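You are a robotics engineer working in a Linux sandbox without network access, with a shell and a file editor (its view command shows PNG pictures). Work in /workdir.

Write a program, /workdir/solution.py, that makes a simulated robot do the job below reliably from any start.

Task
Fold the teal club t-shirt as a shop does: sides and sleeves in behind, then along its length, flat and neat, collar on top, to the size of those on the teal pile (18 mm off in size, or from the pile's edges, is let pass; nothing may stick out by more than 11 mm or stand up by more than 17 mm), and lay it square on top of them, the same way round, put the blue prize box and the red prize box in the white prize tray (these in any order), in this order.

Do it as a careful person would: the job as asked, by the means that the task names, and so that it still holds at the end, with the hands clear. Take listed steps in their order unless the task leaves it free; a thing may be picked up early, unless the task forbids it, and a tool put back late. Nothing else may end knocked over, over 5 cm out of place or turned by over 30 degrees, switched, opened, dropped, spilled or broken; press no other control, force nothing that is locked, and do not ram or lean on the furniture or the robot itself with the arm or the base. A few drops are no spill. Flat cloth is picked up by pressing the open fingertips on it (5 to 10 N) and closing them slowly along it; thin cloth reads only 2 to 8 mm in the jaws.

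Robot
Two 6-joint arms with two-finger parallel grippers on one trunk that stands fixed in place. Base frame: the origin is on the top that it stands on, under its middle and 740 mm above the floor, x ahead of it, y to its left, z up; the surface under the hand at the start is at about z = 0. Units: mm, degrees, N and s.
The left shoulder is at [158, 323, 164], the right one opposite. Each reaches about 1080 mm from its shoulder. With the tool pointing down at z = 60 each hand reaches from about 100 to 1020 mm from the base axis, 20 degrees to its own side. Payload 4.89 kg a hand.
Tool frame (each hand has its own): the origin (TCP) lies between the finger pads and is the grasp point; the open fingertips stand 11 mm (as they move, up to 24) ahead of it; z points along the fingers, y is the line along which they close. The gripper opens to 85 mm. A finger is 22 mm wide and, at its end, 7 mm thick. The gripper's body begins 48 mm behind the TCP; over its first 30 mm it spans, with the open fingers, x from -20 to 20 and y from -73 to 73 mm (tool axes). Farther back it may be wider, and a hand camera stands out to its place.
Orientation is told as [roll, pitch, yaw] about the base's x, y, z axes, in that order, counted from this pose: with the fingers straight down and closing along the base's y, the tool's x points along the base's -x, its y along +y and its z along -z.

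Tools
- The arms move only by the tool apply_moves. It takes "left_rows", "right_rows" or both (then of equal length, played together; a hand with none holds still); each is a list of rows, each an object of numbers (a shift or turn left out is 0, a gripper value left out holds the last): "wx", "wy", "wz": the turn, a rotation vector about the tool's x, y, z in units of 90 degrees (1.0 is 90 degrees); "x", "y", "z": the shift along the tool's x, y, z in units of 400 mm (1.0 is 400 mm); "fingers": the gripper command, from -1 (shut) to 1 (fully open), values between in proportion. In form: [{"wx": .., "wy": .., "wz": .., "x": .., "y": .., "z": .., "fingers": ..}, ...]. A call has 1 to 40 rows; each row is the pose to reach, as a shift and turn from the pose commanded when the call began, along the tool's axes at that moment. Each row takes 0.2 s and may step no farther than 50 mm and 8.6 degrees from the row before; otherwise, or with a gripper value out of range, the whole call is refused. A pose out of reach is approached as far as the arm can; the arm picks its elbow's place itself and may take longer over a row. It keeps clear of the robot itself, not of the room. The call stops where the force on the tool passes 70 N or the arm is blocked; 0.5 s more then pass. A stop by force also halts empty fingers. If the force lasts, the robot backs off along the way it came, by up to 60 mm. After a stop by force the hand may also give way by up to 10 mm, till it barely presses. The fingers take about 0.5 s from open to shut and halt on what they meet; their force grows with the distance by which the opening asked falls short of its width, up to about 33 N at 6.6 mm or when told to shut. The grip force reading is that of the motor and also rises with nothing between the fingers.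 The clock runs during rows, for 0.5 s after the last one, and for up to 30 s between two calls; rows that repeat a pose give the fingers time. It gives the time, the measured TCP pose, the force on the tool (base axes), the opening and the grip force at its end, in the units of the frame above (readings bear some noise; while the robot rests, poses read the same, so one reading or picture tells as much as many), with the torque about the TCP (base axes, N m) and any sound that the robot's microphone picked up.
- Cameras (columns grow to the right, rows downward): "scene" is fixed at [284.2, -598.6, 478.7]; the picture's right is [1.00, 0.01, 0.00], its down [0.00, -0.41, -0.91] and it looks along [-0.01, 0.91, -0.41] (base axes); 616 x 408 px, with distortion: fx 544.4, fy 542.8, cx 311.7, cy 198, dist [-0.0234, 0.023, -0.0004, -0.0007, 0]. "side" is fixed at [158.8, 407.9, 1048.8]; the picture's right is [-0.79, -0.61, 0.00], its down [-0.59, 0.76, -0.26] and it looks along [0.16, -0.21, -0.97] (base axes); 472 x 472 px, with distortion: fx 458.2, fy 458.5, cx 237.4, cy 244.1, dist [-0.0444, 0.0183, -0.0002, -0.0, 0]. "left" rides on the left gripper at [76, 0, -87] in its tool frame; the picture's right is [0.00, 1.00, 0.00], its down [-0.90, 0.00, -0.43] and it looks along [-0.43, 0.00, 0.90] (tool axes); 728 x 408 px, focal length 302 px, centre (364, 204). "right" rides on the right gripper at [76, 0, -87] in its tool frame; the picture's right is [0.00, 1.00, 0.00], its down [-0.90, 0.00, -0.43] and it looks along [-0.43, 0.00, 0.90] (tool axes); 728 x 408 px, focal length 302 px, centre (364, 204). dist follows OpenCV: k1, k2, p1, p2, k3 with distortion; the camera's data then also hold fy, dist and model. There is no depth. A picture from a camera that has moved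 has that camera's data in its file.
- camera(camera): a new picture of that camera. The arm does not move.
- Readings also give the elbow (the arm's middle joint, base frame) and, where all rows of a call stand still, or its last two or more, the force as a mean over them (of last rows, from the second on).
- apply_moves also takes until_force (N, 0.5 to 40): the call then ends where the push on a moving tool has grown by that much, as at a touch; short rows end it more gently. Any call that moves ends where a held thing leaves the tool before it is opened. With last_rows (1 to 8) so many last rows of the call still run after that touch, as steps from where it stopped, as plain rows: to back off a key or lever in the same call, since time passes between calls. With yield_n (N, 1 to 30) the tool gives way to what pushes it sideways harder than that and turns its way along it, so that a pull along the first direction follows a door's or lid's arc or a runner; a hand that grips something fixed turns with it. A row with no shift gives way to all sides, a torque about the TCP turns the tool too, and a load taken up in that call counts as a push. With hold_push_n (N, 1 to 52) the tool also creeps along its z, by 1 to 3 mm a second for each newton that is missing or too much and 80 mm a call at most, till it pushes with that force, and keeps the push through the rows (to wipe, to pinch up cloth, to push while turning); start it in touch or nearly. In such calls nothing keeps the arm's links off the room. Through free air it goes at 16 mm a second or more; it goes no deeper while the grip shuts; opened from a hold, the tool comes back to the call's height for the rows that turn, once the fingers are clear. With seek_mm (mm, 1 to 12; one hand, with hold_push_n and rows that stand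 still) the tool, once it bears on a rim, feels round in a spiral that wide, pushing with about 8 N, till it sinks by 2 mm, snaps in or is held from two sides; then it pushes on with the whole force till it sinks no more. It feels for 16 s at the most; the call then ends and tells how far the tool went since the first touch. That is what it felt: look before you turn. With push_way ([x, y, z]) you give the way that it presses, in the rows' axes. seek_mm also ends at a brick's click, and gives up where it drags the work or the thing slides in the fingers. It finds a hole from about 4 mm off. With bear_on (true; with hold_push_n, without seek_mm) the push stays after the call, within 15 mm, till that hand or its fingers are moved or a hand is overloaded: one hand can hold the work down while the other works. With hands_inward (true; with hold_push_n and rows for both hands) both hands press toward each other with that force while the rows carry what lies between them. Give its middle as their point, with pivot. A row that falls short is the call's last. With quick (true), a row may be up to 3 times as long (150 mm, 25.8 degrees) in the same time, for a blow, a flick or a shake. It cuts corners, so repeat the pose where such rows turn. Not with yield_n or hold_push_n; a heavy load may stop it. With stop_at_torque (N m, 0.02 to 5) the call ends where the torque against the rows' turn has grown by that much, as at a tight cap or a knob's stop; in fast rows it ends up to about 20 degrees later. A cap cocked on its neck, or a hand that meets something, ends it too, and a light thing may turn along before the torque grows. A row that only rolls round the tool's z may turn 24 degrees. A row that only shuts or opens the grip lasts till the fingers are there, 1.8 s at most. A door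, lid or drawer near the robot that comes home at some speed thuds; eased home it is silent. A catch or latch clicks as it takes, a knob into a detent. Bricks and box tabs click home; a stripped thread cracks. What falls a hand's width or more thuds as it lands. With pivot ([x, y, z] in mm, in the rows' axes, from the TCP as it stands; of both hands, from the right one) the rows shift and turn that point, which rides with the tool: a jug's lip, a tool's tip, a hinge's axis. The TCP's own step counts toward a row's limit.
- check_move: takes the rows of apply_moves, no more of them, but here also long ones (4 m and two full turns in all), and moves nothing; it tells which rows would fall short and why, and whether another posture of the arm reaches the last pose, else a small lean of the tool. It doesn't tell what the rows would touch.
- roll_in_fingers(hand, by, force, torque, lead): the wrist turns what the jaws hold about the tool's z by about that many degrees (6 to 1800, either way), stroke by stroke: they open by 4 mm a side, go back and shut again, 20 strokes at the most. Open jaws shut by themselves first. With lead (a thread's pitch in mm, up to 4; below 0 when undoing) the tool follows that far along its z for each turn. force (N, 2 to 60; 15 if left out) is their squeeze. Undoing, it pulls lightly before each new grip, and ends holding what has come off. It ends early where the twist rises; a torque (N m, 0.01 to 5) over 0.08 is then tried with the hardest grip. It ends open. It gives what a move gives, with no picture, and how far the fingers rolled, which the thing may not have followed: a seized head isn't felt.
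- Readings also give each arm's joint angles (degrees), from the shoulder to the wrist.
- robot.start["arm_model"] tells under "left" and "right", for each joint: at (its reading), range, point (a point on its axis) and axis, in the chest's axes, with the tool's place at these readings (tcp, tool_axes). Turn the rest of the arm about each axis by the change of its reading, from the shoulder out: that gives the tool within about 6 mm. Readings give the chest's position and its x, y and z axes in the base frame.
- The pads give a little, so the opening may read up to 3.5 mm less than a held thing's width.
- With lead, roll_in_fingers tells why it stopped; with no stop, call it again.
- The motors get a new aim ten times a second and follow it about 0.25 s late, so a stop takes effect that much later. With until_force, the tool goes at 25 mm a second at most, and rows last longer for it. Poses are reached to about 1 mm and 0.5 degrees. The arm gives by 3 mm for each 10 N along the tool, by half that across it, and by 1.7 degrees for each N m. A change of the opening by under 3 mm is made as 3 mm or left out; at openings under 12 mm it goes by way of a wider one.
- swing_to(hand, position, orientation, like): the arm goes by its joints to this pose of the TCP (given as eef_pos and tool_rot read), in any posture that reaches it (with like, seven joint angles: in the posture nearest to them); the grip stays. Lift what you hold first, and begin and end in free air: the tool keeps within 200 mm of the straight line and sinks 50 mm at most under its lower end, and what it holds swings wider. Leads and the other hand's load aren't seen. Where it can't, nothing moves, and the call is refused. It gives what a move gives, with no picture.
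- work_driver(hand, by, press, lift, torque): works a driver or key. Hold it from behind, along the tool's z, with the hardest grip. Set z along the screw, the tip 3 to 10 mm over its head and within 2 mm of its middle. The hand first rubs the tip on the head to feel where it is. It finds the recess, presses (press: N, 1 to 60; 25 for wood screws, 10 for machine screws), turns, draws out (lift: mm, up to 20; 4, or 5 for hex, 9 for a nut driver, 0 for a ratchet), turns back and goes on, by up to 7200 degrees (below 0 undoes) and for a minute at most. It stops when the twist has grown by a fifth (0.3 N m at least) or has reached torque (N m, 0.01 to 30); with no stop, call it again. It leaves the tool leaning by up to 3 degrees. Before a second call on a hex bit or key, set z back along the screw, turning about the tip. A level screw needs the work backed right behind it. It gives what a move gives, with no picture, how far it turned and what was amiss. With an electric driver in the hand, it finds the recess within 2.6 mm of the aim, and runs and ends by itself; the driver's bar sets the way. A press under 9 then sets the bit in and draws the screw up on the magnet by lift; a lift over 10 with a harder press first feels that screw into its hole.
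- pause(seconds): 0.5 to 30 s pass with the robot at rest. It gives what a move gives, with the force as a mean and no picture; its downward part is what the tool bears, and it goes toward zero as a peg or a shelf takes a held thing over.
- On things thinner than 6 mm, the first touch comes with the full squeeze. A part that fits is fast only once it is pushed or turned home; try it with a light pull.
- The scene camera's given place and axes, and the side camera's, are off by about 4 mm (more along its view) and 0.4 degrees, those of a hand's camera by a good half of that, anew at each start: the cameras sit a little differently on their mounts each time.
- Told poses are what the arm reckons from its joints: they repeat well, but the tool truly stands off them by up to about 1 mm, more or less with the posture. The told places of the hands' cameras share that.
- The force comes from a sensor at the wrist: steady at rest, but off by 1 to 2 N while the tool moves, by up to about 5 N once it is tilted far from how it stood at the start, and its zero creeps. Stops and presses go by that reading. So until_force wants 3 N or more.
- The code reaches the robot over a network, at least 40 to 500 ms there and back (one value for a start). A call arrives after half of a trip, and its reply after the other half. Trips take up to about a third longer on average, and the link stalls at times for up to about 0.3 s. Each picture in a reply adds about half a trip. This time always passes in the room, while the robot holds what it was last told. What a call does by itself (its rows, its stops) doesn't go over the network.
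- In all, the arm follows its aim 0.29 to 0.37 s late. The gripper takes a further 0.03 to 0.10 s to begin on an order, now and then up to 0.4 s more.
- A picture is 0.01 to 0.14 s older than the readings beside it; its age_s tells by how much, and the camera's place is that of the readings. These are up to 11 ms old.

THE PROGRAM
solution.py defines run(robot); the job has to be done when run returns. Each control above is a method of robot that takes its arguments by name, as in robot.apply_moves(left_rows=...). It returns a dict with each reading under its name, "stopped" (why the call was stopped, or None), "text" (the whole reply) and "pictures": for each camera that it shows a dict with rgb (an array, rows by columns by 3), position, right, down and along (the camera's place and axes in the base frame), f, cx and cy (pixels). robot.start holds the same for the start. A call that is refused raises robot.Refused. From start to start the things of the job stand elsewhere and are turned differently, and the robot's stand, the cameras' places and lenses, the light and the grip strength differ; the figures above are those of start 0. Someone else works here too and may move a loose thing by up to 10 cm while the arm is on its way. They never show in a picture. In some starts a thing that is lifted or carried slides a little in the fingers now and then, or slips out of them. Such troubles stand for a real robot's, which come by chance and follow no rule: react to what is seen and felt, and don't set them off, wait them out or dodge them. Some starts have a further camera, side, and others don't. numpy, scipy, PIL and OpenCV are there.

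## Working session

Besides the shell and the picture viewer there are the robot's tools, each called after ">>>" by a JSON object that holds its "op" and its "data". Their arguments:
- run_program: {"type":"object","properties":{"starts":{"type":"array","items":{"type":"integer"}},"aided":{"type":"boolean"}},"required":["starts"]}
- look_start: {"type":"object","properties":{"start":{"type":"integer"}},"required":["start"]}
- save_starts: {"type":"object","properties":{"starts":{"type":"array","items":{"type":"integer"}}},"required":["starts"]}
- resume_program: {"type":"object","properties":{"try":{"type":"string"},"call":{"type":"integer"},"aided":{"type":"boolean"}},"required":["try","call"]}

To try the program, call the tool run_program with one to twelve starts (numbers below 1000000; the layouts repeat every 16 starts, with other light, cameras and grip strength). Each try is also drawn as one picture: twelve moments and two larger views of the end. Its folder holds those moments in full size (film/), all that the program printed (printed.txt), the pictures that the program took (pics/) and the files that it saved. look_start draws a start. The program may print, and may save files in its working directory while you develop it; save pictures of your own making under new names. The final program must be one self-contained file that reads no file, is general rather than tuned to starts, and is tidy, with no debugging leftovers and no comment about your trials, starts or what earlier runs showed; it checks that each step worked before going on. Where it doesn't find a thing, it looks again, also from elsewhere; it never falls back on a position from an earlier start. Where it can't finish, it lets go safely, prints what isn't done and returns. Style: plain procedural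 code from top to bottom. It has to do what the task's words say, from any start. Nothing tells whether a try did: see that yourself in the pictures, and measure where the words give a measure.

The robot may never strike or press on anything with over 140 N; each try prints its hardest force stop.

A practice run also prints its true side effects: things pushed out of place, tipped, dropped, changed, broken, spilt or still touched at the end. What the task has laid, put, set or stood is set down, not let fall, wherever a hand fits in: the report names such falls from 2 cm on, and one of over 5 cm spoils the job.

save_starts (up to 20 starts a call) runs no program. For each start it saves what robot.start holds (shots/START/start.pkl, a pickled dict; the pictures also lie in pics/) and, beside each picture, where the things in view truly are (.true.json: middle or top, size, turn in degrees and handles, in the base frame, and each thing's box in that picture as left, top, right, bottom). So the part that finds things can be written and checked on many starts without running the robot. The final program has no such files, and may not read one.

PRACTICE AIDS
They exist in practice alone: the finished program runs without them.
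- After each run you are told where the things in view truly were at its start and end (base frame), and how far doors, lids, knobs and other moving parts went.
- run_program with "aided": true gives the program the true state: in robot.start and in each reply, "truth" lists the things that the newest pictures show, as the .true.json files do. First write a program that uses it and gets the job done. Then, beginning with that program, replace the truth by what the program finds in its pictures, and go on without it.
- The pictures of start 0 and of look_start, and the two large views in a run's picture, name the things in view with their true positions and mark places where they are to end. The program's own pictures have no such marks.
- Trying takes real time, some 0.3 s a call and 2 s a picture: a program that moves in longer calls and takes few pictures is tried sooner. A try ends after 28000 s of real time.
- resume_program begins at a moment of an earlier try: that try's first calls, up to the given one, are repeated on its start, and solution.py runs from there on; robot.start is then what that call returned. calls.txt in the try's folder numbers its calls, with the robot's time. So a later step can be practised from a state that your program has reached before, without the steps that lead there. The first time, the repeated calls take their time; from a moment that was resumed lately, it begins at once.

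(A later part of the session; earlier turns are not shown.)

```bash
cd /workdir; wc -l dev/m/*.py; cat dev/m/a_base.py
```

```text
  318 dev/m/a_base.py
  538 dev/m/b_steps.py
   50 dev/m/r1.py
   40 dev/m/x1.py
   42 dev/m/x2.py
   54 dev/m/x3.py
    6 dev/m/x4.py
   25 dev/m/x5.py
   19 dev/m/x6.py
   10 dev/m/x7.py
   91 dev/m/z_dev.py
 1193 total
"""Fold the teal T-shirt, lay it on the pile, then put both prize boxes in the tray.

A pose is [x, y, z, yaw, lean x, lean y]; the lean is the angle by which the fingers point
off the vertical, as a vector on the table. A frame is [x, y, angle]; in it, a runs ahead
(toward the collar) and b to the left. Units are mm, degrees and N.
"""
import cv2
import numpy as np
from scipy.optimize import least_squares
from scipy.spatial import cKDTree
from scipy.spatial.transform import Rotation

LEFT, RIGHT, BOTH = ('left',), ('right',), ('left', 'right')
DOWN = np.diag([-1.0, 1.0, -1.0])
OPEN = 85
TIP = 24                      # the nearly shut fingertips stand this far ahead of the TCP
CAMERA = np.array([76.0, 0.0, -87.0])
LEFT_BASE = np.array([60.0, 420.0])
FINGER = np.array([[0, 408], [0, 400], [60, 325], [150, 305], [215, 255], [228, 241],
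                   [258, 241], [265, 275], [238, 375], [275, 408]])
GRIPPER_IN_VIEW = [FINGER, FINGER * [-1, 1] + [720, 0],
                   np.array([[270, 408], [280, 376], [440, 376], [450, 408]])]

state = {}


# ---------------------------------------------------------------- geometry

def unit(degrees):
    return np.array([np.cos(np.radians(degrees)), np.sin(np.radians(degrees))])


def perp(u):
    return np.array([-u[1], u[0]])


def angle(u):
    return np.degrees(np.arctan2(u[1], u[0]))


def wrap(degrees, near, period=180):
    return near + (degrees - near + period / 2) % period - period / 2


def local(points, frame):
    return (points - frame[:2]) @ np.array([unit(frame[2]), unit(frame[2] + 90)]).T


def world(frame, a, b):
    return frame[:2] + a * unit(frame[2]) + b * unit(frame[2] + 90)


def at(xy, z, yaw=0, lean=(0, 0)):
    return np.array([xy[0], xy[1], z, yaw, lean[0], lean[1]], float)


def axes(q):
    turn = Rotation.from_rotvec([q[5], -q[4], 0], degrees=True) * Rotation.from_euler('z', q[3], degrees=True)
    return turn.as_matrix() @ DOWN


def tip_at(xy, z, yaw=0, lean=(0, 0)):
    """The pose that puts the fingertips, not the TCP, at this place."""
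    q = at(xy, z, yaw, lean)
    q[:3] -= TIP * axes(q)[:, 2]
    return q


def shifted(q, xy=(0, 0), z=0):
    return q + [xy[0], xy[1], z, 0, 0, 0]


def arc(start, end, height, count=12):
    return [shifted(start + (end - start) * (1 - np.cos(t)) / 2, z=height * np.sin(t))
            for t in np.linspace(0, np.pi, count + 1)[1:]]


# ---------------------------------------------------------------- moving

def pose(hands):
    """The measured poses, one row a hand, with the yaw unwrapped by the joint angles."""
    poses = []
    for hand in hands:
        reading = state['reading']
        position, joints = reading[hand + '_eef_pos'], reading[hand + '_joint angles']
        tool = Rotation.from_euler('xyz', reading[hand + '_tool_rot'], degrees=True).as_matrix() @ DOWN
        tilt = np.degrees(np.arccos(np.clip(-tool[2, 2], -1, 1)))
        q = at(position, position[2], 0, tilt * unit(angle(tool[:, 2])))
        wrist = (joints[6] - joints[0]) * (1 if hand == 'left' else -1)
        q[3] = wrap(-angle((axes(q).T @ tool)[:, 0]), wrist, 360)
        poses.append(q)
    return np.array(poses)


def opening(hands):
    return np.array([state['reading'][hand + '_width'] for hand in hands])


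def rows_for(hands, path):
    """Turns a list of (poses, opening) into the rows of one call."""
    rows = {}
    for i, (hand, start) in enumerate(zip(hands, pose(hands))):
        tool = axes(start)
        rows[hand + '_rows'] = []
        for poses, width in path:
            q = np.reshape(poses, (-1, 6))[i]
            shift = tool.T @ (q[:3] - start[:3]) / 400
            turn = Rotation.from_matrix(tool.T @ axes(q)).as_rotvec(degrees=True) / 90
            row = dict(zip(('x', 'y', 'z', 'wx', 'wy', 'wz'), map(float, (*shift, *turn))))
            if width is not None:
                row['fingers'] = float(np.clip(2 * width / OPEN - 1, -1, 1))
            rows[hand + '_rows'].append(row)
    return rows


def send(hands, path, **options):
    state['reading'] = state['robot'].apply_moves(**rows_for(hands, path), **options)
    return state['reading']['stopped']


def try_move(hands, ways, width=None, step=48, turn=8.2, rest=0, **options):
    """Moves through the way poses; tells whether the hands arrived."""
    path, last = [], pose(hands)
    for way in ways:
        way = np.reshape(way, (-1, 6))
        count = int(np.ceil(max(np.linalg.norm((way - last)[:, :3], axis=1).max() / step,
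                                np.linalg.norm((way - last)[:, 3:], axis=1).max() / turn, 1)))
        path += [last + (way - last) * i / count for i in range(1, count + 1)]
        last = way
    path += [last] * rest
    while path:
        start = pose(hands)
        count = next((i for i, q in enumerate(path[:40]) if np.abs(q - start)[:, 3].max() > 150), 40)
        part, path = path[:max(count, 1)], path[max(count, 1):]
        if send(hands, [(q, width) for q in part], **options):
            return False
        if np.linalg.norm(pose(hands) - part[-1], axis=1).max() > 15:
            return False
    return True


def move(hands, ways, width=None, **options):
    if not try_move(hands, ways, width, **options):
        raise RuntimeError('a move ended early: %s' % (state['reading']['stopped'] or 'out of reach'))


def reachable(hands, ways):
    reply = state['robot'].check_move(**rows_for(hands, [(q, None) for q in ways]))
    return 'every row is in reach' in reply['text']


def clear_of_base(ways):
    """Whether the left hand reaches these poses with some room to spare near its own base."""
    return reachable(LEFT, [shifted(q, 6 * unit(angle(LEFT_BASE - q[:2]))) for q in ways])


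def let_go(hands, width, wipe, rise):
    """Opens the jaws a little, wipes off what they held and rises."""
    here = pose(hands)
    send(hands, [(here, width)] * 3)
    move(hands, [shifted(here, wipe, rise), shifted(here, wipe, rise + 60)], width, step=25)


# ---------------------------------------------------------------- seeing

def take_picture(hands):
    """A new picture, with the camera's place corrected by the known error of its mount."""
    picture = state['robot'].camera(camera=hands[0])['pictures'][hands[0]]
    right, down = state['mount'][hands[0]]
    return dict(picture, position=picture['position'] + right * picture['right'] + down * picture['down'])


def calibrate(hands, first, second):
    """Corrects a camera's mount by where it saw one thing in two (picture, xy) views from opposite sides."""
    across = [np.array([picture['right'][:2], picture['down'][:2]]).T for picture, _ in (first, second)]
    error = np.linalg.solve(across[0] - across[1], second[1] - first[1])
    if np.linalg.norm(error) < 12:
        state['mount'][hands[0]] = state['mount'][hands[0]] + error


def project(picture, xy, z):
    ray = np.concatenate([xy, np.full(xy.shape[:-1] + (1,), z)], axis=-1) - picture['position']
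    depth = np.maximum(ray @ picture['along'], 1e-3)
    return np.stack([picture['f'] * (ray @ picture['right']) / depth + picture['cx'],
                     picture['f'] * (ray @ picture['down']) / depth + picture['cy']], axis=-1)


def square_grid(half):
    return np.dstack(np.meshgrid(*[np.arange(-half, half + 1.0)] * 2))


def colour_mask(picture, colour, centre, z, half, gaps):
    """Where the colour is seen on the plane at height z, 1 mm a cell, and what is seen at all."""
    pixels = project(picture, square_grid(half) + centre, z).clip(-9, 9999).astype('f4')
    free = np.zeros(picture['rgb'].shape[:2], 'u1')
    free[2:-2, 2:-2] = 1
    for part in GRIPPER_IN_VIEW:
        cv2.fillPoly(free, [part], 0)
    seen = cv2.remap(cv2.erode(free, np.ones((7, 7), 'u1')), pixels, None, cv2.INTER_NEAREST)
    rgb = picture['rgb'].astype('f4') + 4
    r, g, b = rgb.reshape(-1, 3).T
    woody = (r > 1.1 * g) & (g > 1.25 * b) & (g > 40)
    wood = np.median(rgb.reshape(-1, 3)[woody if woody.any() else slice(None)], axis=0)
    plan = cv2.GaussianBlur(cv2.remap(rgb, pixels, None, cv2.INTER_LINEAR, borderValue=(1, 1, 1)), (0, 0), 1.2)
    r, g, b = np.log(plan / wood).transpose(2, 0, 1)
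    mask = {'teal': plan[..., 1] > plan[..., 0] + 2,
            'white': (b - g > 0.18) & (np.abs(g - r - 0.17) < 0.15) & (g > -1.0),
            'red': (r - g + 0.6 * (b - g) > 0.22) & (b - g > -0.05) & (r - g > -0.03),
            'blue': (b - g > 0.48) & (b - r > 0.75)}[colour].astype('u1') * seen
    mask = cv2.morphologyEx(mask, cv2.MORPH_CLOSE, cv2.getStructuringElement(cv2.MORPH_ELLIPSE, (gaps, gaps)))
    return cv2.morphologyEx(mask, cv2.MORPH_OPEN, np.ones((3, 3), 'u1')), seen


def middle(points):
    moments = cv2.moments(points.astype('f4'))
    return np.array([moments['m10'], moments['m01']]) / moments['m00']


def cloth_near(picture, centre, z, gaps=1, half=450):
    """The outline of the piece of teal cloth nearest to centre and the share of it that is a true edge."""
    mask, seen = colour_mask(picture, 'teal', centre, z, half, gaps)
    pieces = cv2.findContours(mask, cv2.RETR_EXTERNAL, cv2.CHAIN_APPROX_NONE)[0]
    pieces = [piece for piece in pieces if cv2.contourArea(piece) > 15000]
    if not pieces:
        return None, 0
    cells = max(pieces, key=lambda piece: cv2.pointPolygonTest(piece, (half, half), True))[:, 0]
    inside = cv2.erode(seen, np.ones((9, 9), 'u1'), borderValue=0)
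    return cells - half + np.asarray(centre, float), inside[cells[:, 1], cells[:, 0]].mean()


def block(picture, colour, centre, z, size, reach):
    """The rectangle of this colour and size that fits best within reach of centre: its frame,
    how well it fits where it is seen, and the share of it that is seen."""
    half = int(np.hypot(*size) / 2) + 12
    mask, seen = colour_mask(picture, colour, centre, z, reach + half, 13)
    votes = ((2.0 * mask - 1) * seen).astype('f4')

    def match(yaw):
        outside = (np.abs(local(square_grid(half), np.array([0, 0, yaw]))) - np.divide(size, 2)).max(2)
        template = (np.clip(-outside / 3, -1, 1) * (np.abs(outside) < 12)).astype('f4')
        _, score, _, (x, y) = cv2.minMaxLoc(cv2.matchTemplate(votes, template, cv2.TM_CCORR))
        visible = (np.abs(template) * seen[y:y + 2 * half + 1, x:x + 2 * half + 1]).sum()
        return score, (np.array([*(centre + [x - reach, y - reach]), yaw]),
                       score / max(visible, 1), visible / np.abs(template).sum())

    rough = max(range(0, 180, 6), key=lambda yaw: match(yaw)[0])
    return max((match(yaw) for yaw in range(rough - 4, rough + 5)), key=lambda found: found[0])[1]


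def normals(points):
    along = np.roll(points, -5, 0) - np.roll(points, 5, 0)
    return along[:, ::-1] * [-1, 1] / (np.linalg.norm(along, axis=1, keepdims=True) + 1e-9)


def fit_line(points):
    centre = points.mean(0)
    way = np.linalg.svd(points - centre, full_matrices=False)[2][0]
    return centre, way * np.sign(way @ (points[-1] - points[0]))


def hem_corner(points, frame, side):
    """The shirt's lower corner on one side and the way from there up its seam."""
    a, b = local(points, frame).T
    index = np.argmax(side * b - 0.6 * a - 1e3 * (a > 150))
    lines = [fit_line(points[(index + way * np.arange(8, 55)) % len(points)]) for way in (1, -1)]
    on_seam, way = max(lines, key=lambda line: line[1] @ unit(frame[2]))
    return on_seam + way * (way @ (points[index] - on_seam)), way


def cuff_edge(points, frame, side):
    """The lower end of a cuff, the way from there up the cuff, and the cuff's length."""
    shape = local(points, frame)
    outward = normals(shape) @ unit(side * 120)
    cuff = points[(outward > 0.85) & (side * shape[:, 1] > (side * shape[:, 1]).max() - 80) & (shape[:, 0] > 200)]
    if len(cuff) < 40:
        raise RuntimeError('a cuff cannot be made out')
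    across = cuff @ unit(frame[2] + side * 120)
    cuff = cuff[np.abs(across - np.percentile(across, 70)) < 14]
    centre, way = fit_line(cuff[np.argsort(cuff @ unit(frame[2]))])
    low, high = np.percentile((cuff - centre) @ way, [1, 99]) + [-4, 4]
    return centre + low * way, way, high - low


def edge_at(shape, a, side):
    """How far to the left (side 1) or right (side -1) an outline in its frame reaches at a."""
    return side * (side * shape[np.abs(shape[:, 0] - a) < 4, 1]).max()


def track(points, frame, shape, kept):
    """Moves the frame so that the kept part of its former shape lies on the new outline."""
    normal, shape, tree = normals(shape)[kept][::3], shape[kept][::3], cKDTree(points)
    former = world(frame, shape[:, :1], shape[:, 1:])
    shift = min(12 * square_grid(10).reshape(-1, 2), key=lambda s: tree.query(former + s)[0].clip(0, 25).mean())
    frame = frame + np.r_[shift, 0]
    for reach in (40, 20, 10, 6, 4):
        distance, i = tree.query(world(frame, shape[:, :1], shape[:, 1:]))
        near = distance < reach
        frame = least_squares(lambda f: ((local(points[i[near]], f) - shape[near]) * normal[near]).sum(1),
                              frame, loss='soft_l1').x
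    return frame


def packet_frame(points, heading):
    """Of a folded shirt: the frame at the middle of its fold, its length and its width; else None."""
    frame = np.r_[middle(points), heading]
    for _ in range(3):
        a, b = local(points, frame).T
        start = np.percentile(a, 5)
        flanks = [(a > start + 25) & (a < start + 185) & (side * b > 60) for side in (1, -1)]
        end = (a < start + 25) & (np.abs(b) < 85)
        if min(part.sum() for part in flanks + [end]) < 40:
            return None
        left, right = [np.polyfit(a[flank], b[flank], 1) for flank in flanks]
        fold = np.median(a[end])
        slope, offset = (left + right) / 2
        frame = np.r_[world(frame, fold, offset + slope * fold), frame[2] + np.degrees(np.arctan(slope))]
    length, width = a.max() - fold, np.polyval(left - right, fold + 110)
    return (frame, length, width) if 180 < length < 300 and 160 < width < 270 else None
```

```bash
cd /workdir; cat dev/m/b_steps.py
```

```text
# ---------------------------------------------------------------- finding the pile, the tray and the boxes

TRAY = (171, 113)             # outside, as seen from above
BOX, BOX_ON_EDGE = (54, 54), (56, 30)
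BLOCKS = {'white': ([TRAY], 25), 'red': ([BOX, BOX_ON_EDGE], 20), 'blue': ([BOX, BOX_ON_EDGE], 20)}
PILE_EDGE_Z = 22
LEFT_ASIDE = at((100, 900), 320)
RIGHT_ASIDE = at((400, -60), 300)


def look_from(xy, yaw=0, tilt=10):
    """A picture from the right hand's camera standing above xy; at a tilt of 25 it looks straight down."""
    q = at(xy, 420, yaw, -tilt * unit(yaw))
    q[:3] -= axes(q) @ CAMERA
    try_move(RIGHT, [q], OPEN, rest=2)
    return take_picture(RIGHT)


def find_pile(z=PILE_EDGE_Z):
    """The frame at the middle of the top shirt's fold, its length and its width."""
    for stand in ((130, 190), (260, 120), (260, -100)):
        for _ in range(2):
            stand = np.array(stand, float)
            points, edge = cloth_near(look_from(stand, tilt=25), stand, z, gaps=15, half=320)
            if points is None:
                break
            found = packet_frame(points, 0)
            if found and edge > 0.97:
                return found
            stand = middle(points) + [50, 0]
    raise RuntimeError('the pile is not to be seen')


def best_block(picture, colour, centre, reach):
    """The frame and size of the tray or box of this colour, or None."""
    sizes, z = BLOCKS[colour]
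    fits = [(*block(picture, colour, centre, z, size, reach), size) for size in sizes]
    frame, fit, seen, size = max(fits, key=lambda found: found[1] * (found[2] > 0.8))
    return (frame, size) if fit > 0.72 and seen > 0.8 else None


def find_blocks(colours):
    """Looks from one place after another till it has seen the things of all these colours."""
    found = {}
    for stand in ((190, 90), (190, 210), (220, -50), (330, 140), (330, -150), (350, 270), (130, 100)):
        picture = look_from(stand)
        for colour in colours:
            found[colour] = found.get(colour) or best_block(picture, colour, np.add(stand, (130.0, 0)), 240)
        if all(found.values()):
            return [found[colour] for colour in colours]
    raise RuntimeError('not to be seen: the %s thing' % ' and the '.join(c for c in colours if not found[c]))


def calibrate_right_camera():
    (tray, _), = find_blocks(['white'])
    views = []
    for yaw in (170, 0):
        picture = look_from(tray[:2], yaw)
        views.append((picture, block(picture, 'white', tray[:2], 35, TRAY, 25)[0][:2]))
    calibrate(RIGHT, *views)


# ---------------------------------------------------------------- folding

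FIRST_LOOK = np.array([400.0, 640.0])     # the search for the shirt begins over the table to the left
# Places on the spread shirt are told in its frame, which stands at the middle of the hem.
# Side -1, the right one, is folded first, then side 1.
CUFF_LOW, CUFF_SPAN = np.array([279, 219]), np.array([101, 59])
HEM_WIDTH, CHEST_WIDTH = 186, 202         # of the shirt with its sides folded in
ROLL = 17                                 # cloth that a side fold takes up in its bend
SEAM_LEADS = {-1: 7, 1: 0}                # b beyond the mirror image of a lower corner
SLEEVE_LEADS = {-1: (8, 6, 12), 1: (3, 14, 16)}       # a and b beyond a cuff's mirror image, and z
# Tries at pinching an edge: the opening, how far inside the edge, and the least reading of a good hold.
PINCHES = [(24, 11, 3.4), (22, 9, 3.0), (26, 12, 3.0), (24, 12, 2.6), (26, 14, 2.2), (29, 16, 1.8)]
HEM_WAY = ((40, 55, 20), (100, 110, 40), (200, 120, 45), (300, 100, 32), (413, 35, 20))      # a, z, lean
HEM_LEAD = 10                             # to the left; sliding the folded shirt drags its upper half back


def overview(centre, z=3, gaps=1):
    """The outline of the shirt near centre, seen by the left hand from high up."""
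    x = min(state['shirt'][0] - 20, centre[0] - 20, 410)
    high = at((x, centre[1]), 490, 0, (-max(9.5 - 0.09 * (centre[0] - 20 - x), 0), 0))
    here = pose(LEFT)[0]
    move(LEFT, [shifted(high, z=-160)] * int(here[0] > x + 20 and here[2] < 400) + [high], OPEN, rest=2)
    for aside in (0, 120, -120):
        if aside:
            try_move(LEFT, [shifted(high, (0, aside))], rest=2)
        picture = take_picture(LEFT)
        points, _ = cloth_near(picture, centre + (0, aside), z, gaps)
        if points is not None:
            return points, picture
    raise RuntimeError('the shirt is not to be seen')


def find_shirt():
    """Finds the spread shirt's outline and frame, and corrects the left camera's mount on the way."""
    state['shirt'] = FIRST_LOOK
    for _ in range(2):
        state['shirt'] = middle(overview(state['shirt'])[0]) + (10, 0)
    centre = state['shirt']
    move(LEFT, [at(centre + (20, 0), 520, 160, 15 * unit(-20))], OPEN, rest=2)
    opposite = take_picture(LEFT)
    points, picture = overview(centre)
    frame = np.r_[centre, 0]
    moved = track(cloth_near(opposite, centre, 3)[0], frame, local(points, frame), np.ones(len(points), bool))
    calibrate(LEFT, (picture, frame[:2]), (opposite, moved[:2]))
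    points, _ = overview(centre)
    frame = np.r_[middle(points) - (250, 0), 0]
    for _ in range(2):
        hem = (hem_corner(points, frame, 1)[0] + hem_corner(points, frame, -1)[0]) / 2
        cuffs = (cuff_edge(points, frame, 1)[0] + cuff_edge(points, frame, -1)[0]) / 2
        frame = np.r_[hem, angle(cuffs - hem)]
    state['outline'], state['frame'] = points, frame


def shirt_shape():
    return local(state['outline'], state['frame'])


def look_again(kept):
    """Looks at the shirt anew and follows its frame by the part of the outline that was left alone."""
    shape = shirt_shape()
    state['outline'], _ = overview(state['shirt'])
    state['frame'] = track(state['outline'], state['frame'], shape, kept(*shape.T))


def press_and_shut(widths, force):
    """Presses the left fingertips straight down while the jaws go through these openings."""
    here = pose(LEFT)[0]
    send(LEFT, [(here, width) for width in widths], hold_push_n=force, push_way=(-axes(here)[2]).tolist())


def tighten():
    """Shuts the left jaws once more if they have come to rest on the cloth with hardly any force."""
    if state['reading']['left_gripper_force'] < 6:
        press_and_shut([opening(LEFT)[0] + 4.5, 0, 0], 8)


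def pinch(q, width, least):
    """Pinches an edge of the cloth; tells whether the jaws hold it well."""
    move(LEFT, [shifted(q, z=50), q], width)
    press_and_shut([width] * 5 + [17, 12] * (width < 27) + [0] * 2, 8)
    squeezed = np.interp(state['reading']['left_gripper_force'], (10, 20), (0, 0.8))
    if max(least - squeezed, 1.2) < opening(LEFT)[0] < 12:
        tighten()
        if opening(LEFT)[0] > 1.2:
            return True
    let_go(LEFT, width, (0, 0), 15)
    return False


def fold_sleeve(side, fold):
    """Turns a sleeve, and the side below it, in over the line b = fold."""
    for width, inset, least in PINCHES:
        frame = state['frame']
        low, way, length = cuff_edge(state['outline'], frame, side)
        if pinch(tip_at(low + 0.65 * length * way - side * inset * perp(way), 7, angle(way)), width, least):
            break
        look_again(lambda a, b: side * b < 60)
    else:
        raise RuntimeError('a cuff could not be pinched')
    a, b = CUFF_LOW + 0.65 * CUFF_SPAN + (inset + width / 2) * unit(-60)
    ahead, across, z = SLEEVE_LEADS[side]
    end = tip_at(world(frame, a + ahead, 2 * fold - side * (b - ROLL + across)), z,
                 frame[2] - side * 30, 45 * unit(frame[2] + side * 60))
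    try_move(LEFT, arc(pose(LEFT)[0], end, 95), step=30)
    back = -30 * axes(end)[:, 2]
    let_go(LEFT, 20, back[:2], back[2])


def hem_width(frame):
    """How wide the hem is, seen by the hand that holds its left corner."""
    centre = world(frame, 20, 0)
    mask, _ = colour_mask(take_picture(LEFT), 'teal', centre, 5, 150, 1)
    a, b = local(square_grid(150)[mask > 0] + centre, frame).T
    return np.ptp(np.percentile(b[a < 25], (0.2, 99.8))) if np.any(a < 25) else 0


def fold_side(side, fold, half_body):
    """Turns the lower end of a side in over the line b = fold."""
    for width, inset, least in PINCHES:
        frame = state['frame']
        corner, way = hem_corner(state['outline'], frame, side)
        yaw = angle(way) + 180 * (side < 0)
        if side < 0:
            move(LEFT, [at((340, 570), 200, yaw)], width)
        b = 2 * fold - side * (half_body - inset - width / 2 - ROLL + SEAM_LEADS[side])
        for a, tilt in ((14, 0), (14, 15), (14, 25), (14, 32), (29, 32), (44, 32), (59, 32)):
            lean, z = -tilt * unit(frame[2]), 11 * np.sin(np.radians(tilt))
            start = tip_at(corner + a * way - side * inset * perp(way), 7 + z, yaw, lean)
            end = tip_at(world(frame, a, b), 9 + z, wrap(frame[2], yaw), lean)
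            if clear_of_base([shifted(start, z=50), shifted(start, z=-7)] + arc(start, end, 42, 4)):
                break
        if pinch(start, width, min(least, 1.8)):
            break
        look_again(lambda a, b: side * b < 60)
    else:
        raise RuntimeError('a side could not be pinched')
    if try_move(LEFT, arc(pose(LEFT)[0], end, 42, 10), step=30) and side > 0:
        spare = min(hem_width(frame) - HEM_WIDTH - 8, 22)
        if spare > 4:
            try_move(LEFT, arc(end, shifted(end, 2 * spare * unit(frame[2] - 90)), 8, 4), step=30)
    let_go(LEFT, 20, -15 * unit(frame[2] + side * 90), 15)


def beyond_fold(side, fold, places):
    """How far the shirt still reaches beyond the line b = fold at these places along it."""
    return max(side * (edge_at(shirt_shape(), a, side) - fold) for a in places)


def fold_sides():
    """Folds one side and its sleeve in, then the other ones, so far that the width comes right."""
    half_body = (edge_at(shirt_shape(), 120, 1) - edge_at(shirt_shape(), 120, -1)) / 2
    for side in (-1, 1):
        for a, width, places in ((50, HEM_WIDTH, (15, 40)), (340, CHEST_WIDTH, (300, 340, 380))):
            fold = side * width / 2
            if side > 0:
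                fold += np.clip(edge_at(shirt_shape(), a, -side) + fold, -10, 10)
            for _ in range(3):
                if a < 200:
                    fold_side(side, fold, half_body)
                else:
                    fold_sleeve(side, fold)
                look_again(lambda a, b: side * b < 55)
                if beyond_fold(side, fold, places) < 45:
                    break
            else:
                raise RuntimeError('a side does not stay folded')


def fold_in_half():
    """Gathers the hem with both folded sides between the jaws and carries it up to the collar."""
    for inset, least in ((15, 5), (20, 4.5), (25, 3), (25, 3)):
        frame, shape = state['frame'], shirt_shape()
        ahead, hem = unit(frame[2]), np.percentile(shape[:, 0], 4)
        middles = [(edge_at(shape, a, 1) + edge_at(shape, a, -1)) / 2 + lead
                   for a, lead in ((hem + 20, 0), (430, HEM_LEAD))]
        for tilt in (0, 15, 25, 32):
            start = at(world(frame, hem + inset, middles[0]), 22 + 11 * np.sin(np.radians(tilt)),
                       frame[2], -tilt * ahead)
            start[:3] -= 12 * axes(start)[:, 2]
            if clear_of_base([shifted(start, z=50), shifted(start, z=-12)]):
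                break
        move(LEFT, [shifted(start, z=50), start], OPEN)
        press_and_shut([OPEN] * 7 + [0] * 2, 7)
        if opening(LEFT)[0] > least:
            tighten()
            try_move(LEFT, [tip_at(world(frame, a, np.interp(a, (0, 450), middles)), z, frame[2], -tilt * ahead)
                            for a, z, tilt in HEM_WAY if a > hem + inset], step=35)
            let_go(LEFT, 40, 15 * ahead, 12)
            move(LEFT, [at(world(frame, 300, 0), 250, frame[2])])
        else:
            let_go(LEFT, OPEN, (0, 0), 15)
        look_again(lambda a, b: a > 300)
        if shirt_shape()[:, 0].min() > 150:
            return find_packet(world(frame, 360, 0), frame[2])[0]
    raise RuntimeError('the hem could not be carried to the collar')


def find_packet(centre, heading):
    """The frame at the middle of the folded shirt's fold, and its length."""
    for aside in (0, -80):
        found = packet_frame(overview(centre + (0, aside), z=10, gaps=15)[0], heading)
        if found:
            return found[:2]
    raise RuntimeError('the shirt does not lie folded to size')


# ---------------------------------------------------------------- laying the shirt on the pile

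MEETING = np.array([520.0, 405.0])        # both hands reach a shirt that lies here
SLIDE_HEADING = 138                       # of the sliding hand; the shirt lags behind it
LIFTING = ((15, 0, 50), (30, 5, 120), (35, 20, 200), (0, 50, 295))      # a, b and z of the held fold
SKEW = 1.5                                # makes up for the twist that the hands' unlike leans give the shirt
# Way of the held fold: a and z over the pile's fold, the leans of both hands, and the share of the sideways
# lean that follows the pile's place. The leans first draw the hanging flaps in, then keep the arms clear of
# their bases and the mast.
LAYING = np.array([(347, 305, 0, -3, 0, 3, 0), (347, 305, 0, -15, 0, 15, 0), (325, 280, 0, -14, 0, 16, 0),
                   (295, 258, 2, -12, 2, 16, 0), (252, 228, 5, -5, 5, 11, 0), (202, 192, 9, 5, 5, 8, 0.08),
                   (146, 152, 13, 6, 1, 7, 0.33), (91, 112, 23, 12, -10, 4, 0.76), (51, 80, 21, 10, -20, 0, 0.82),
                   (29, 58, 27, 4, -29, -4, 0.73)])
SCOOP_LEANS = np.array([(5, 3), (18, -3)])     # along a and b, of the left and the right hand
OVERHANG = 110                            # b beyond which the laid shirt is drawn back onto the pile
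PATS = ((165, -75), (165, 75), (165, 0), (85, -75), (85, 70), (85, 0))


def slide_packet(frame):
    """Slides and turns the folded shirt, under the open fingertips, to where both hands reach it."""
    for _ in range(3):
        centre = world(frame, 115, 0)
        move(LEFT, [at(centre, 120, frame[2]), at(centre, 34, frame[2])], OPEN)
        press_and_shut([OPEN] * 6, 5)
        start = pose(LEFT)[0]
        end = at(MEETING, start[2], SLIDE_HEADING)
        send(LEFT, [(start + (end - start) * min(i / 24, 1), OPEN) for i in range(1, 27)], hold_push_n=5)
        move(LEFT, [shifted(pose(LEFT)[0], z=80)])
        frame, length = find_packet(MEETING, SLIDE_HEADING - 15)
        if np.linalg.norm(world(frame, 115, 0) - MEETING) < 60 and frame[2] > 100:
            return frame, length
    raise RuntimeError('the folded shirt could not be slid within reach of both hands')


def both_at(xy, z, heading, left_lean, right_lean, apart=116):
    """Both hands side by side on a fold, their cameras turned outward."""
    across = apart / 2 * unit(heading + 90)
    return np.array([tip_at(xy - across, z, heading - 270, left_lean),
                     tip_at(xy + across, z, heading - 90, right_lean)])


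def scoop(frame):
    """Takes the folded shirt by its fold with both hands and raises it; returns the frame in which it lay."""
    for width, inset, least in ((50, 12, 5.8), (50, 15, 5.5), (56, 18, 4.5)):
        leans = SCOOP_LEANS @ [unit(frame[2]), unit(frame[2] + 90)]
        grasp = both_at(world(frame, inset, 0), 8, frame[2], *leans)
        grasp[:, 2] += (width / 2 + 7) * np.sin(np.radians(SCOOP_LEANS[:, 0]))
        away = at(grasp[1, :2] - (0, 200), 260, grasp[1, 3], grasp[1, 4:])
        move(LEFT, [pose(LEFT)[0] - [0, 0, 160, 40, 0, 0], shifted(grasp[0], z=170)], width)
        move(RIGHT, [away, shifted(grasp[1], z=170)], width)
        move(BOTH, [shifted(grasp, z=70), grasp], width)
        send(BOTH, [(pose(BOTH), w) for w in [width] * 6 + [0] * 2], hold_push_n=8)
        held = pose(BOTH)
        if opening(BOTH).min() > least:
            lifts = [both_at(world(frame, a, b), z, frame[2], *held[:, 4:]) for a, b, z in LIFTING[:2]]
            if try_move(BOTH, lifts, step=35) and opening(BOTH).min() > 1.5:
                return frame
            move(BOTH, [shifted(held, z=12)], step=25)
        let_go(BOTH, width, (0, 0), 15)
        move(RIGHT, [shifted(grasp[1], z=170), away, RIGHT_ASIDE])
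        frame, _ = find_packet(world(frame, 115, 0), frame[2])
    raise RuntimeError('the folded shirt could not be taken up')


def over_pile(pile, row, skew=SKEW, apart=116):
    """Both hands at a row of the laying way."""
    sideways = (pile[:2] - (-50, 200)) @ (0.27, 0.45) * np.array([0, 1])
    return both_at(world(pile + [0, 0, skew], row[0], 0), row[1], pile[2] + skew + 180,
                   *(row[2:6].reshape(2, 2) + row[6] * sideways), apart)


def carry_to_pile(frame, pile, size):
    """Lifts the shirt by its fold till it hangs and brings it before the pile; returns where that is now."""
    leans, heading = pose(BOTH)[:, 4:], pile[2] + SKEW + 180
    move(BOTH, [both_at(world(frame, a, b), z, frame[2], *leans) for a, b, z in LIFTING[2:]], step=35, rest=1)
    start, end = world(frame, 0, 50), world(pile + [0, 0, SKEW], LAYING[0, 0], 0)
    move(BOTH, [both_at(start + s * (end - start), 295 + 10 * s, np.interp(s, (0, 0.8), (frame[2], heading)),
                        *((1 - s) * leans + s * LAYING[0, 2:6].reshape(2, 2))) for s in np.arange(1, 7) / 6],
         step=35, rest=3)
    if opening(BOTH).min() < 1.5:
        raise RuntimeError('the shirt has slipped out of a hand')
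    centre = world(pile, size[0] / 2, 0)
    seen, fit, _ = block(take_picture(RIGHT), 'teal', centre, PILE_EDGE_Z, size, 110)
    if fit < 0.45 or np.linalg.norm(seen[:2] - centre) < 25:
        return pile
    seen[2] = wrap(seen[2], pile[2], 90)
    return np.r_[world(seen, -size[0] / 2, 0), seen[2]]


def place_on(pile, size, length):
    """Where the fold of a shirt this long has to lie to be centred on the pile, off the mast and the left arm."""
    along = np.clip((size[0] - length) / 2 - 6, -15, -2)
    aside = np.interp(world(pile, 115, 0)[1], (178, 190, 209, 215), (4, 1, 1, -5))
    return np.r_[world(pile, along, aside), pile[2]]


def lay_on_pile(pile):
    """Lays the hanging shirt down from the collar on and presses the corners of its fold."""
    ways = [over_pile(pile, row) for row in LAYING]
    move(BOTH, ways[1:2] * 2 + ways[1:], step=25, turn=5)
    let_go(BOTH, 30, -18 * unit(pile[2]), 10)
    released, corners = pose(BOTH), over_pile(pile, np.r_[15, 52, LAYING[-1, 2:]], 0, 164)
    if reachable(BOTH, [shifted(corners, z=50), corners]):
        move(BOTH, [shifted(corners, z=50)], 0)
        try_move(BOTH, [shifted(corners, z=8), corners], 0, step=10, rest=2)
        move(BOTH, [shifted(corners, z=50), released], 0)
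    move(BOTH, [shifted(ways[-3], z=55), shifted(ways[-4], z=60), shifted(ways[-6], z=50), ways[0]], step=40)
    move(RIGHT, [RIGHT_ASIDE], OPEN)
    move(LEFT, [at((430, 400), 320), at((330, 760), 320), LEFT_ASIDE], OPEN)


def outline_on(pile):
    """The outline of the pile with the shirt on it, in the pile's frame."""
    for a, b in ((160, 0), (260, -60)):
        points, _ = cloth_near(look_from(world(pile, a, b), tilt=25), world(pile, 115, 0), 50, gaps=15, half=320)
        if points is not None:
            return local(points, pile)
    raise RuntimeError('the pile is not to be seen')


def square_up(pile):
    """Draws the shirt's collar end across, by its far side, while it overhangs one side of the pile."""
    for _ in range(2):
        a, b = outline_on(pile).T
        left, right = b[a > 130].max(), b[a > 130].min()
        shift = np.clip(-(left + right) / 2, -15, 15)
        if max(left, -right) < OVERHANG or abs(shift) < 3:
            return
        q = at(world(pile, 175, 60 * np.sign(shift)), 80, pile[2] + 90)
        if not reachable(RIGHT, [shifted(q, z=60), shifted(q, shift * unit(pile[2] + 90), -20)]):
            return
        move(RIGHT, [shifted(q, z=60), q], 60)
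        send(RIGHT, [(q, 60)] * 6, hold_push_n=5)
        q = pose(RIGHT)[0]
        send(RIGHT, [(shifted(q, share * shift * unit(pile[2] + 90)), 60) for share in (0.3, 0.6, 0.9, 1.2, 1.2)],
             hold_push_n=5)
        move(RIGHT, [shifted(pose(RIGHT)[0], z=60)])


def pat_flat(pile):
    """Presses the air and the ridges out of the laid shirt with the open fingertips."""
    for a, b in PATS:
        q = at(world(pile, a, b), 80, pile[2] + 90 * (b != 0), (-12 * (a < 100), 0))
        if reachable(RIGHT, [shifted(q, z=60), shifted(q, z=-20)]):
            move(RIGHT, [shifted(q, z=60), q], 60)
            send(RIGHT, [(q, 60)] * 7, hold_push_n=8)
            move(RIGHT, [shifted(q, z=60)])
    move(RIGHT, [at((250, 150), 250)])


def lies_square(pile, size):
    """Whether the pile, with the shirt on it, still has its outline."""
    return bool(np.all(np.abs(outline_on(pile) - (size[0] / 2, 0)) < np.divide(size, 2) + (26, 18)))


# ---------------------------------------------------------------- the prize boxes

GRASP_Z = 32
CARRY_Z = 84                  # clears the tray's rim even with a box that has slid down the fingers


def take_box(colour, box, size, other):
    """Takes a box by two sides that are clear of the other box; tells whether it is held."""
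    yaws = [wrap(box[2], 45)] + [wrap(box[2] + 90, 45)] * (size == BOX)
    yaw = max(yaws, key=lambda yaw: abs(unit(yaw) @ (other - box)[:2]))
    for view in (wrap(yaw, 0, 90), wrap(yaw, 90, 90), wrap(yaw, -90, 90)):
        move(RIGHT, [at(box[:2], 110, view)], OPEN, rest=2)
        found = best_block(take_picture(RIGHT), colour, box[:2], 25)
        if found:
            break
    else:
        return False
    box = found[0]
    grasp = at(box[:2], GRASP_Z + 14 * (size != BOX), wrap(box[2], yaw, 90))
    move(RIGHT, [at(box[:2], 110, grasp[3]), shifted(grasp, z=36)], 78)
    if try_move(RIGHT, [grasp], 78, step=6, until_force=8):
        send(RIGHT, [(grasp, 0)] * 3)
        if 18 < opening(RIGHT)[0] < 58 and try_move(RIGHT, [shifted(grasp, z=CARRY_Z - GRASP_Z)], step=15):
            if opening(RIGHT)[0] > 18:
                return True
    release_box()
    return False


def set_down(above):
    """Carries the held box there and lowers it till it touches; returns how far it came down."""
    if try_move(RIGHT, [above], step=25, turn=6, rest=1) and opening(RIGHT)[0] > 18:
        try_move(RIGHT, [shifted(above, z=-68)], step=4, until_force=6)
    return above[2] - pose(RIGHT)[0, 2]


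def release_box():
    here = pose(RIGHT)[0]
    width = min(max(opening(RIGHT)[0], 50) + 14, OPEN)
    send(RIGHT, [(here, width)] * 3)
    move(RIGHT, [shifted(here, z=40), at(here[:2], 160, here[3])], width, step=20)


def in_tray(box, tray):
    return bool(np.all(np.abs(local(box[:2], tray)) < np.divide(TRAY, 2) - 18))


def put_boxes_in_tray():
    for tries_left in range(8, -1, -1):
        (tray, _), *boxes = find_blocks(['white', 'blue', 'red'])
        outside = [i for i in (0, 1) if not in_tray(boxes[i][0], tray)]
        if not outside:
            return
        if not tries_left:
            break
        (box, size), (other, _) = boxes[outside[0]], boxes[1 - outside[0]]
        if not take_box(('blue', 'red')[outside[0]], box, size, other):
            continue
        tray[2] = wrap(tray[2], 90)
        end = -np.sign(local(other[:2], tray)[0]) if in_tray(other, tray) else 1
        taken = pose(RIGHT)[0]
        above = at(world(tray, 40 * end, 0), taken[2], tray[2])
        if set_down(above) < 34 and opening(RIGHT)[0] > 18:
            move(RIGHT, [above], step=15)
            set_down(taken)
        release_box()
    raise RuntimeError('the boxes could not be put in the tray')


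# ---------------------------------------------------------------- the job

def give_up():
    """Sets down whatever the hands still hold and lifts them clear."""
    holding = tuple(hand for hand in BOTH if 1 < opening([hand])[0] < 58
                    and state['reading'][hand + '_gripper_force'] > 2)
    if holding:
        here = pose(holding)
        try_move(holding, [shifted(here, z=24 - here[:, 2].min())], step=5, until_force=6)
        send(holding, [(pose(holding), 64)] * 3)
    for hands in (LEFT, RIGHT):
        here = pose(hands)[0]
        try_move(hands, [shifted(here, z=max(180 - here[2], 0))], step=25)


def run(robot):
    state.update(robot=robot, reading=robot.start, mount={hand: np.zeros(2) for hand in BOTH})
    to_do = ['fold the shirt', 'lay it square on the pile', 'put the boxes in the tray']
    try:
        move(LEFT, [LEFT_ASIDE], OPEN)
        calibrate_right_camera()
        pile, *size = find_pile()
        move(RIGHT, [RIGHT_ASIDE])
        move(LEFT, [at((330, 760), 330)])
        find_shirt()
        fold_sides()
        packet = fold_in_half()
        to_do.remove('fold the shirt')

        packet, length = slide_packet(packet)
        packet = scoop(packet)
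        pile = carry_to_pile(packet, pile, size)
        lay_on_pile(place_on(pile, size, length))
        square_up(pile)
        pat_flat(pile)
        if lies_square(pile, size):
            to_do.remove('lay it square on the pile')

        put_boxes_in_tray()
        to_do.remove('put the boxes in the tray')
    except (RuntimeError, ArithmeticError, IndexError, TypeError, ValueError, robot.Refused) as trouble:
        print('Stopped:', trouble)
        give_up()
    print('Not done: ' + '; '.join(to_do) if to_do else 'Done.')
```

```bash
cd /workdir; cat runs/040_start255/calls.txt; cat runs/040_start255/printed.txt; ls runs/040_start255/pics; tail -12 runs/040_start250/calls.txt | cut -c1-400; cat runs/040_start250/printed.txt
```

```text
1 3.2 s apply_moves
2 5.2 s apply_moves
3 5.3 s camera
4 10.0 s apply_moves
5 11.8 s apply_moves
6 11.9 s camera
7 16.6 s apply_moves
8 17.6 s apply_moves
9 18.6 s apply_moves
Stopped: row 1 steps farther than a row can; nothing moved
Not done: fold the shirt; lay it square on the pile; put the boxes in the tray
000_left.json
000_left.png
000_right.json
000_right.png
000_scene.json
000_scene.png
000_side.json
000_side.png
004_right.json
004_right.png
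008_right.json
008_right.png
120 292.6 s apply_moves
121 294.1 s apply_moves
122 294.4 s check_move
123 298.3 s apply_moves
124 300.9 s apply_moves
125 302.4 s apply_moves
126 302.8 s check_move
127 305.3 s apply_moves
128 308.5 s apply_moves
129 309.9 s apply_moves
130 311.2 s apply_moves
131 312.8 s apply_moves
Stopped: a move ended early: stopped in row 2 (right hand): the held thing left the tool; the commanded pose is now the measured one
Not done: lay it square on the pile; put the boxes in the tray
```

```bash
cd /workdir; cat dev/final_view.py; cat dev/final_strips.py; cat dev/fits.py; ls runs/040_start250 runs/040_start250/pics | head -80
```

```text
#!/usr/bin/env python3
# final_view.py RUN : from the pictures of unaided tries, the outline of pile + shirt in the true pile frame
import sys,glob,json,os,pickle
exec(open('/workdir/dev/m/a_base.py').read())
def load(f):
    p={k:np.array(v) if isinstance(v,list) else v for k,v in json.load(open(f)).items()}; p['rgb']=cv2.imread(f[:-5]+'.png')[:,:,::-1].copy(); return p
TRUE={}
for d in sorted(glob.glob('/workdir/runs/03[5-8]_*')):
    if os.path.exists(d+'/endp.pkl'):
        P=max([o for o in pickle.load(open(d+'/endp.pkl','rb'))['truth'] if o['name'].startswith('folded')],key=lambda o:o['centre'][2]); TRUE[int(d.split('start')[1])%16]=np.r_[P['centre'][:2],P['yaw']+90]
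rows=[]
for d in sorted(glob.glob('/workdir/runs/%s*'%sys.argv[1])):
    n=int(d.split('start')[1]); pf=TRUE[n%16]; pics=[load(f) for f in sorted(glob.glob(d+'/pics/*_right.json'))]
    k=[i for i,p in enumerate(pics) if p['right'][1]<-0.9][0]; state['mount']={'right':np.zeros(2)}
    calibrate(RIGHT,*[(p,block(p,'white',p['position'][:2],35,(171,113),25)[0][:2]) for p in pics[k:k+2]]); e=state['mount']['right']
    pics=[dict(p,position=p['position']+e[0]*p['right']+e[1]*p['down']) for p in pics]
    down=[i for i,p in enumerate(pics) if p['along'][2]<-0.9995 and np.linalg.norm(p['position'][:2]-pf[:2])<130]
    first=pics[down[0]]; pic=pics[down[-1]]; after=pics[-1]
    a0,b0=local(cloth_near(first,pf[:2],22,15,320)[0],pf).T
    a,b=local(cloth_near(pic,pf[:2],50,15,320)[0],pf).T
    print(n,n%16,'pile a %.0f..%.0f b %.0f/%.0f |'%(a0.min(),a0.max(),b0.max(),b0.min()),' '.join('%.0f/%.0f'%(b[abs(a-x)<15].max(),b[abs(a-x)<15].min()) for x in (-90,-50,-10,30,60,90)),'| a %.0f..%.0f b %.0f/%.0f'%(a.min(),a.max(),b.max(),b.min()),'looks',len(down)-1,open(d+'/printed.txt').read().strip())
    A,B=np.meshgrid(np.arange(160,-160,-0.8),np.arange(145,-145,-0.8),indexing='ij'); X=world(pf,A[...,None],B[...,None])
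    im=cv2.remap(pic['rgb'][:,:,::-1].copy(),project(pic,X,52).astype('f4'),None,cv2.INTER_CUBIC); im=(255*(im/255.)**0.7).astype('u1'); px=lambda a,b:(int((145-b)/.8),int((160-a)/.8))
    cv2.rectangle(im,px(122,107.5),px(-122,-107.5),(0,0,255),1); cv2.rectangle(im,px(133,118.5),px(-133,-118.5),(0,200,255),1); cv2.putText(im,str(n),(3,14),0,0.5,(0,0,255),1)
    j=(255*(after['rgb'][:,:,::-1]/255.)**0.7).astype('u1')[4:404,224:604]
    rows.append(np.hstack([im,j]))
C=int(os.environ.get('C',3)); rows+=[0*rows[0]]*(-len(rows)%C)
cv2.imwrite('/workdir/v/t.png',np.vstack([np.hstack(rows[i:i+C]) for i in range(0,len(rows),C)]))
#!/usr/bin/env python3
# the strip before the half fold and the packet after it, from the left camera's pictures of unaided tries
import sys,glob,json,os
exec(open('/workdir/dev/m/a_base.py').read())
def load(f):
    p={k:np.array(v) if isinstance(v,list) else v for k,v in json.load(open(f)).items()}; p['rgb']=cv2.imread(f[:-5]+'.png')[:,:,::-1].copy(); return p
out=[]
for d in sorted(glob.glob('/workdir/runs/%s*'%sys.argv[1])):
    last=None
    for f in sorted(glob.glob(d+'/pics/*_left.json'))[4:]:
        p=load(f)
        if p['position'][2]<450: continue
        pts,_=cloth_near(p,np.array([450.,640]),3)
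        if pts is None: continue
        if np.ptp(pts[:,0])>400: last=(p,pts)
        else: break
    p,pts=last; c=middle(pts); w=fit_line(pts)[1]; fr=np.r_[c,wrap(angle(w),0)]
    A,B=np.meshgrid(np.arange(270,-260,-0.8),np.arange(130,-130,-0.8),indexing='ij')
    g=cv2.remap(cv2.cvtColor(p['rgb'],cv2.COLOR_RGB2GRAY),project(p,world(fr,A[...,None],B[...,None]),8).astype('f4'),None,cv2.INTER_CUBIC).astype('f4')
    m=np.median(g[200:500,100:220]); im=cv2.cvtColor(np.clip((g/m-0.55)*330,0,255).astype('u1'),cv2.COLOR_GRAY2BGR); cv2.putText(im,d[-3:],(3,16),0,0.6,(0,0,255),2); out.append(im)
out+=[0*out[0]]*(-len(out)%6)
cv2.imwrite('/workdir/v/t.png',np.vstack([np.hstack(out[i:i+6]) for i in range(0,len(out),6)]))
import sys,glob,json
exec(open('/workdir/solution.py').read())
def load(f):
    p={k:np.array(v) if isinstance(v,list) else v for k,v in json.load(open(f)).items()}; p['rgb']=cv2.imread(f[:-5]+'.png')[:,:,::-1].copy(); return p
def one(d):
    fs=sorted(glob.glob(d+'/pics/*_right.json'))[6:]; out=[]
    for f in fs:
        p=load(f); z=p['position'][2]
        if abs(z-420)<5 and abs(p['along'][2]+0.965)<0.01:
            c=p['position'][:2]+(130,0); out.append(f[-14:-11]+' '+'/'.join('%.2f(%.2f)'%block(p,col,c,BLOCKS[col][1],BLOCKS[col][0][0],240)[1:] for col in('white','blue','red')))
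    return d[-12:]+' '+' | '.join(out)
from multiprocessing import Pool
for s in Pool(4).imap(one,sorted(d for r in sys.argv[1:] for d in glob.glob('/workdir/runs/%s*'%r))): print(s,flush=True)
runs/040_start250:
calls.txt
film
film.png
pics
printed.txt
solution.py

runs/040_start250/pics:
000_left.json
000_left.png
000_right.json
000_right.png
000_scene.json
000_scene.png
000_side.json
000_side.png
004_right.json
004_right.png
008_right.json
008_right.png
012_right.json
012_right.png
015_right.json
015_right.png
020_left.json
020_left.png
022_left.json
022_left.png
027_left.json
027_left.png
031_left.json
031_left.png
033_left.json
033_left.png
050_left.json
050_left.png
060_left.json
060_left.png
066_left.json
066_left.png
072_left.json
072_left.png
082_left.json
082_left.png
093_left.json
093_left.png
095_left.json
095_left.png
103_left.json
103_left.png
114_right.json
114_right.png
128_right.json
128_right.png
137_right.json
137_right.png
```

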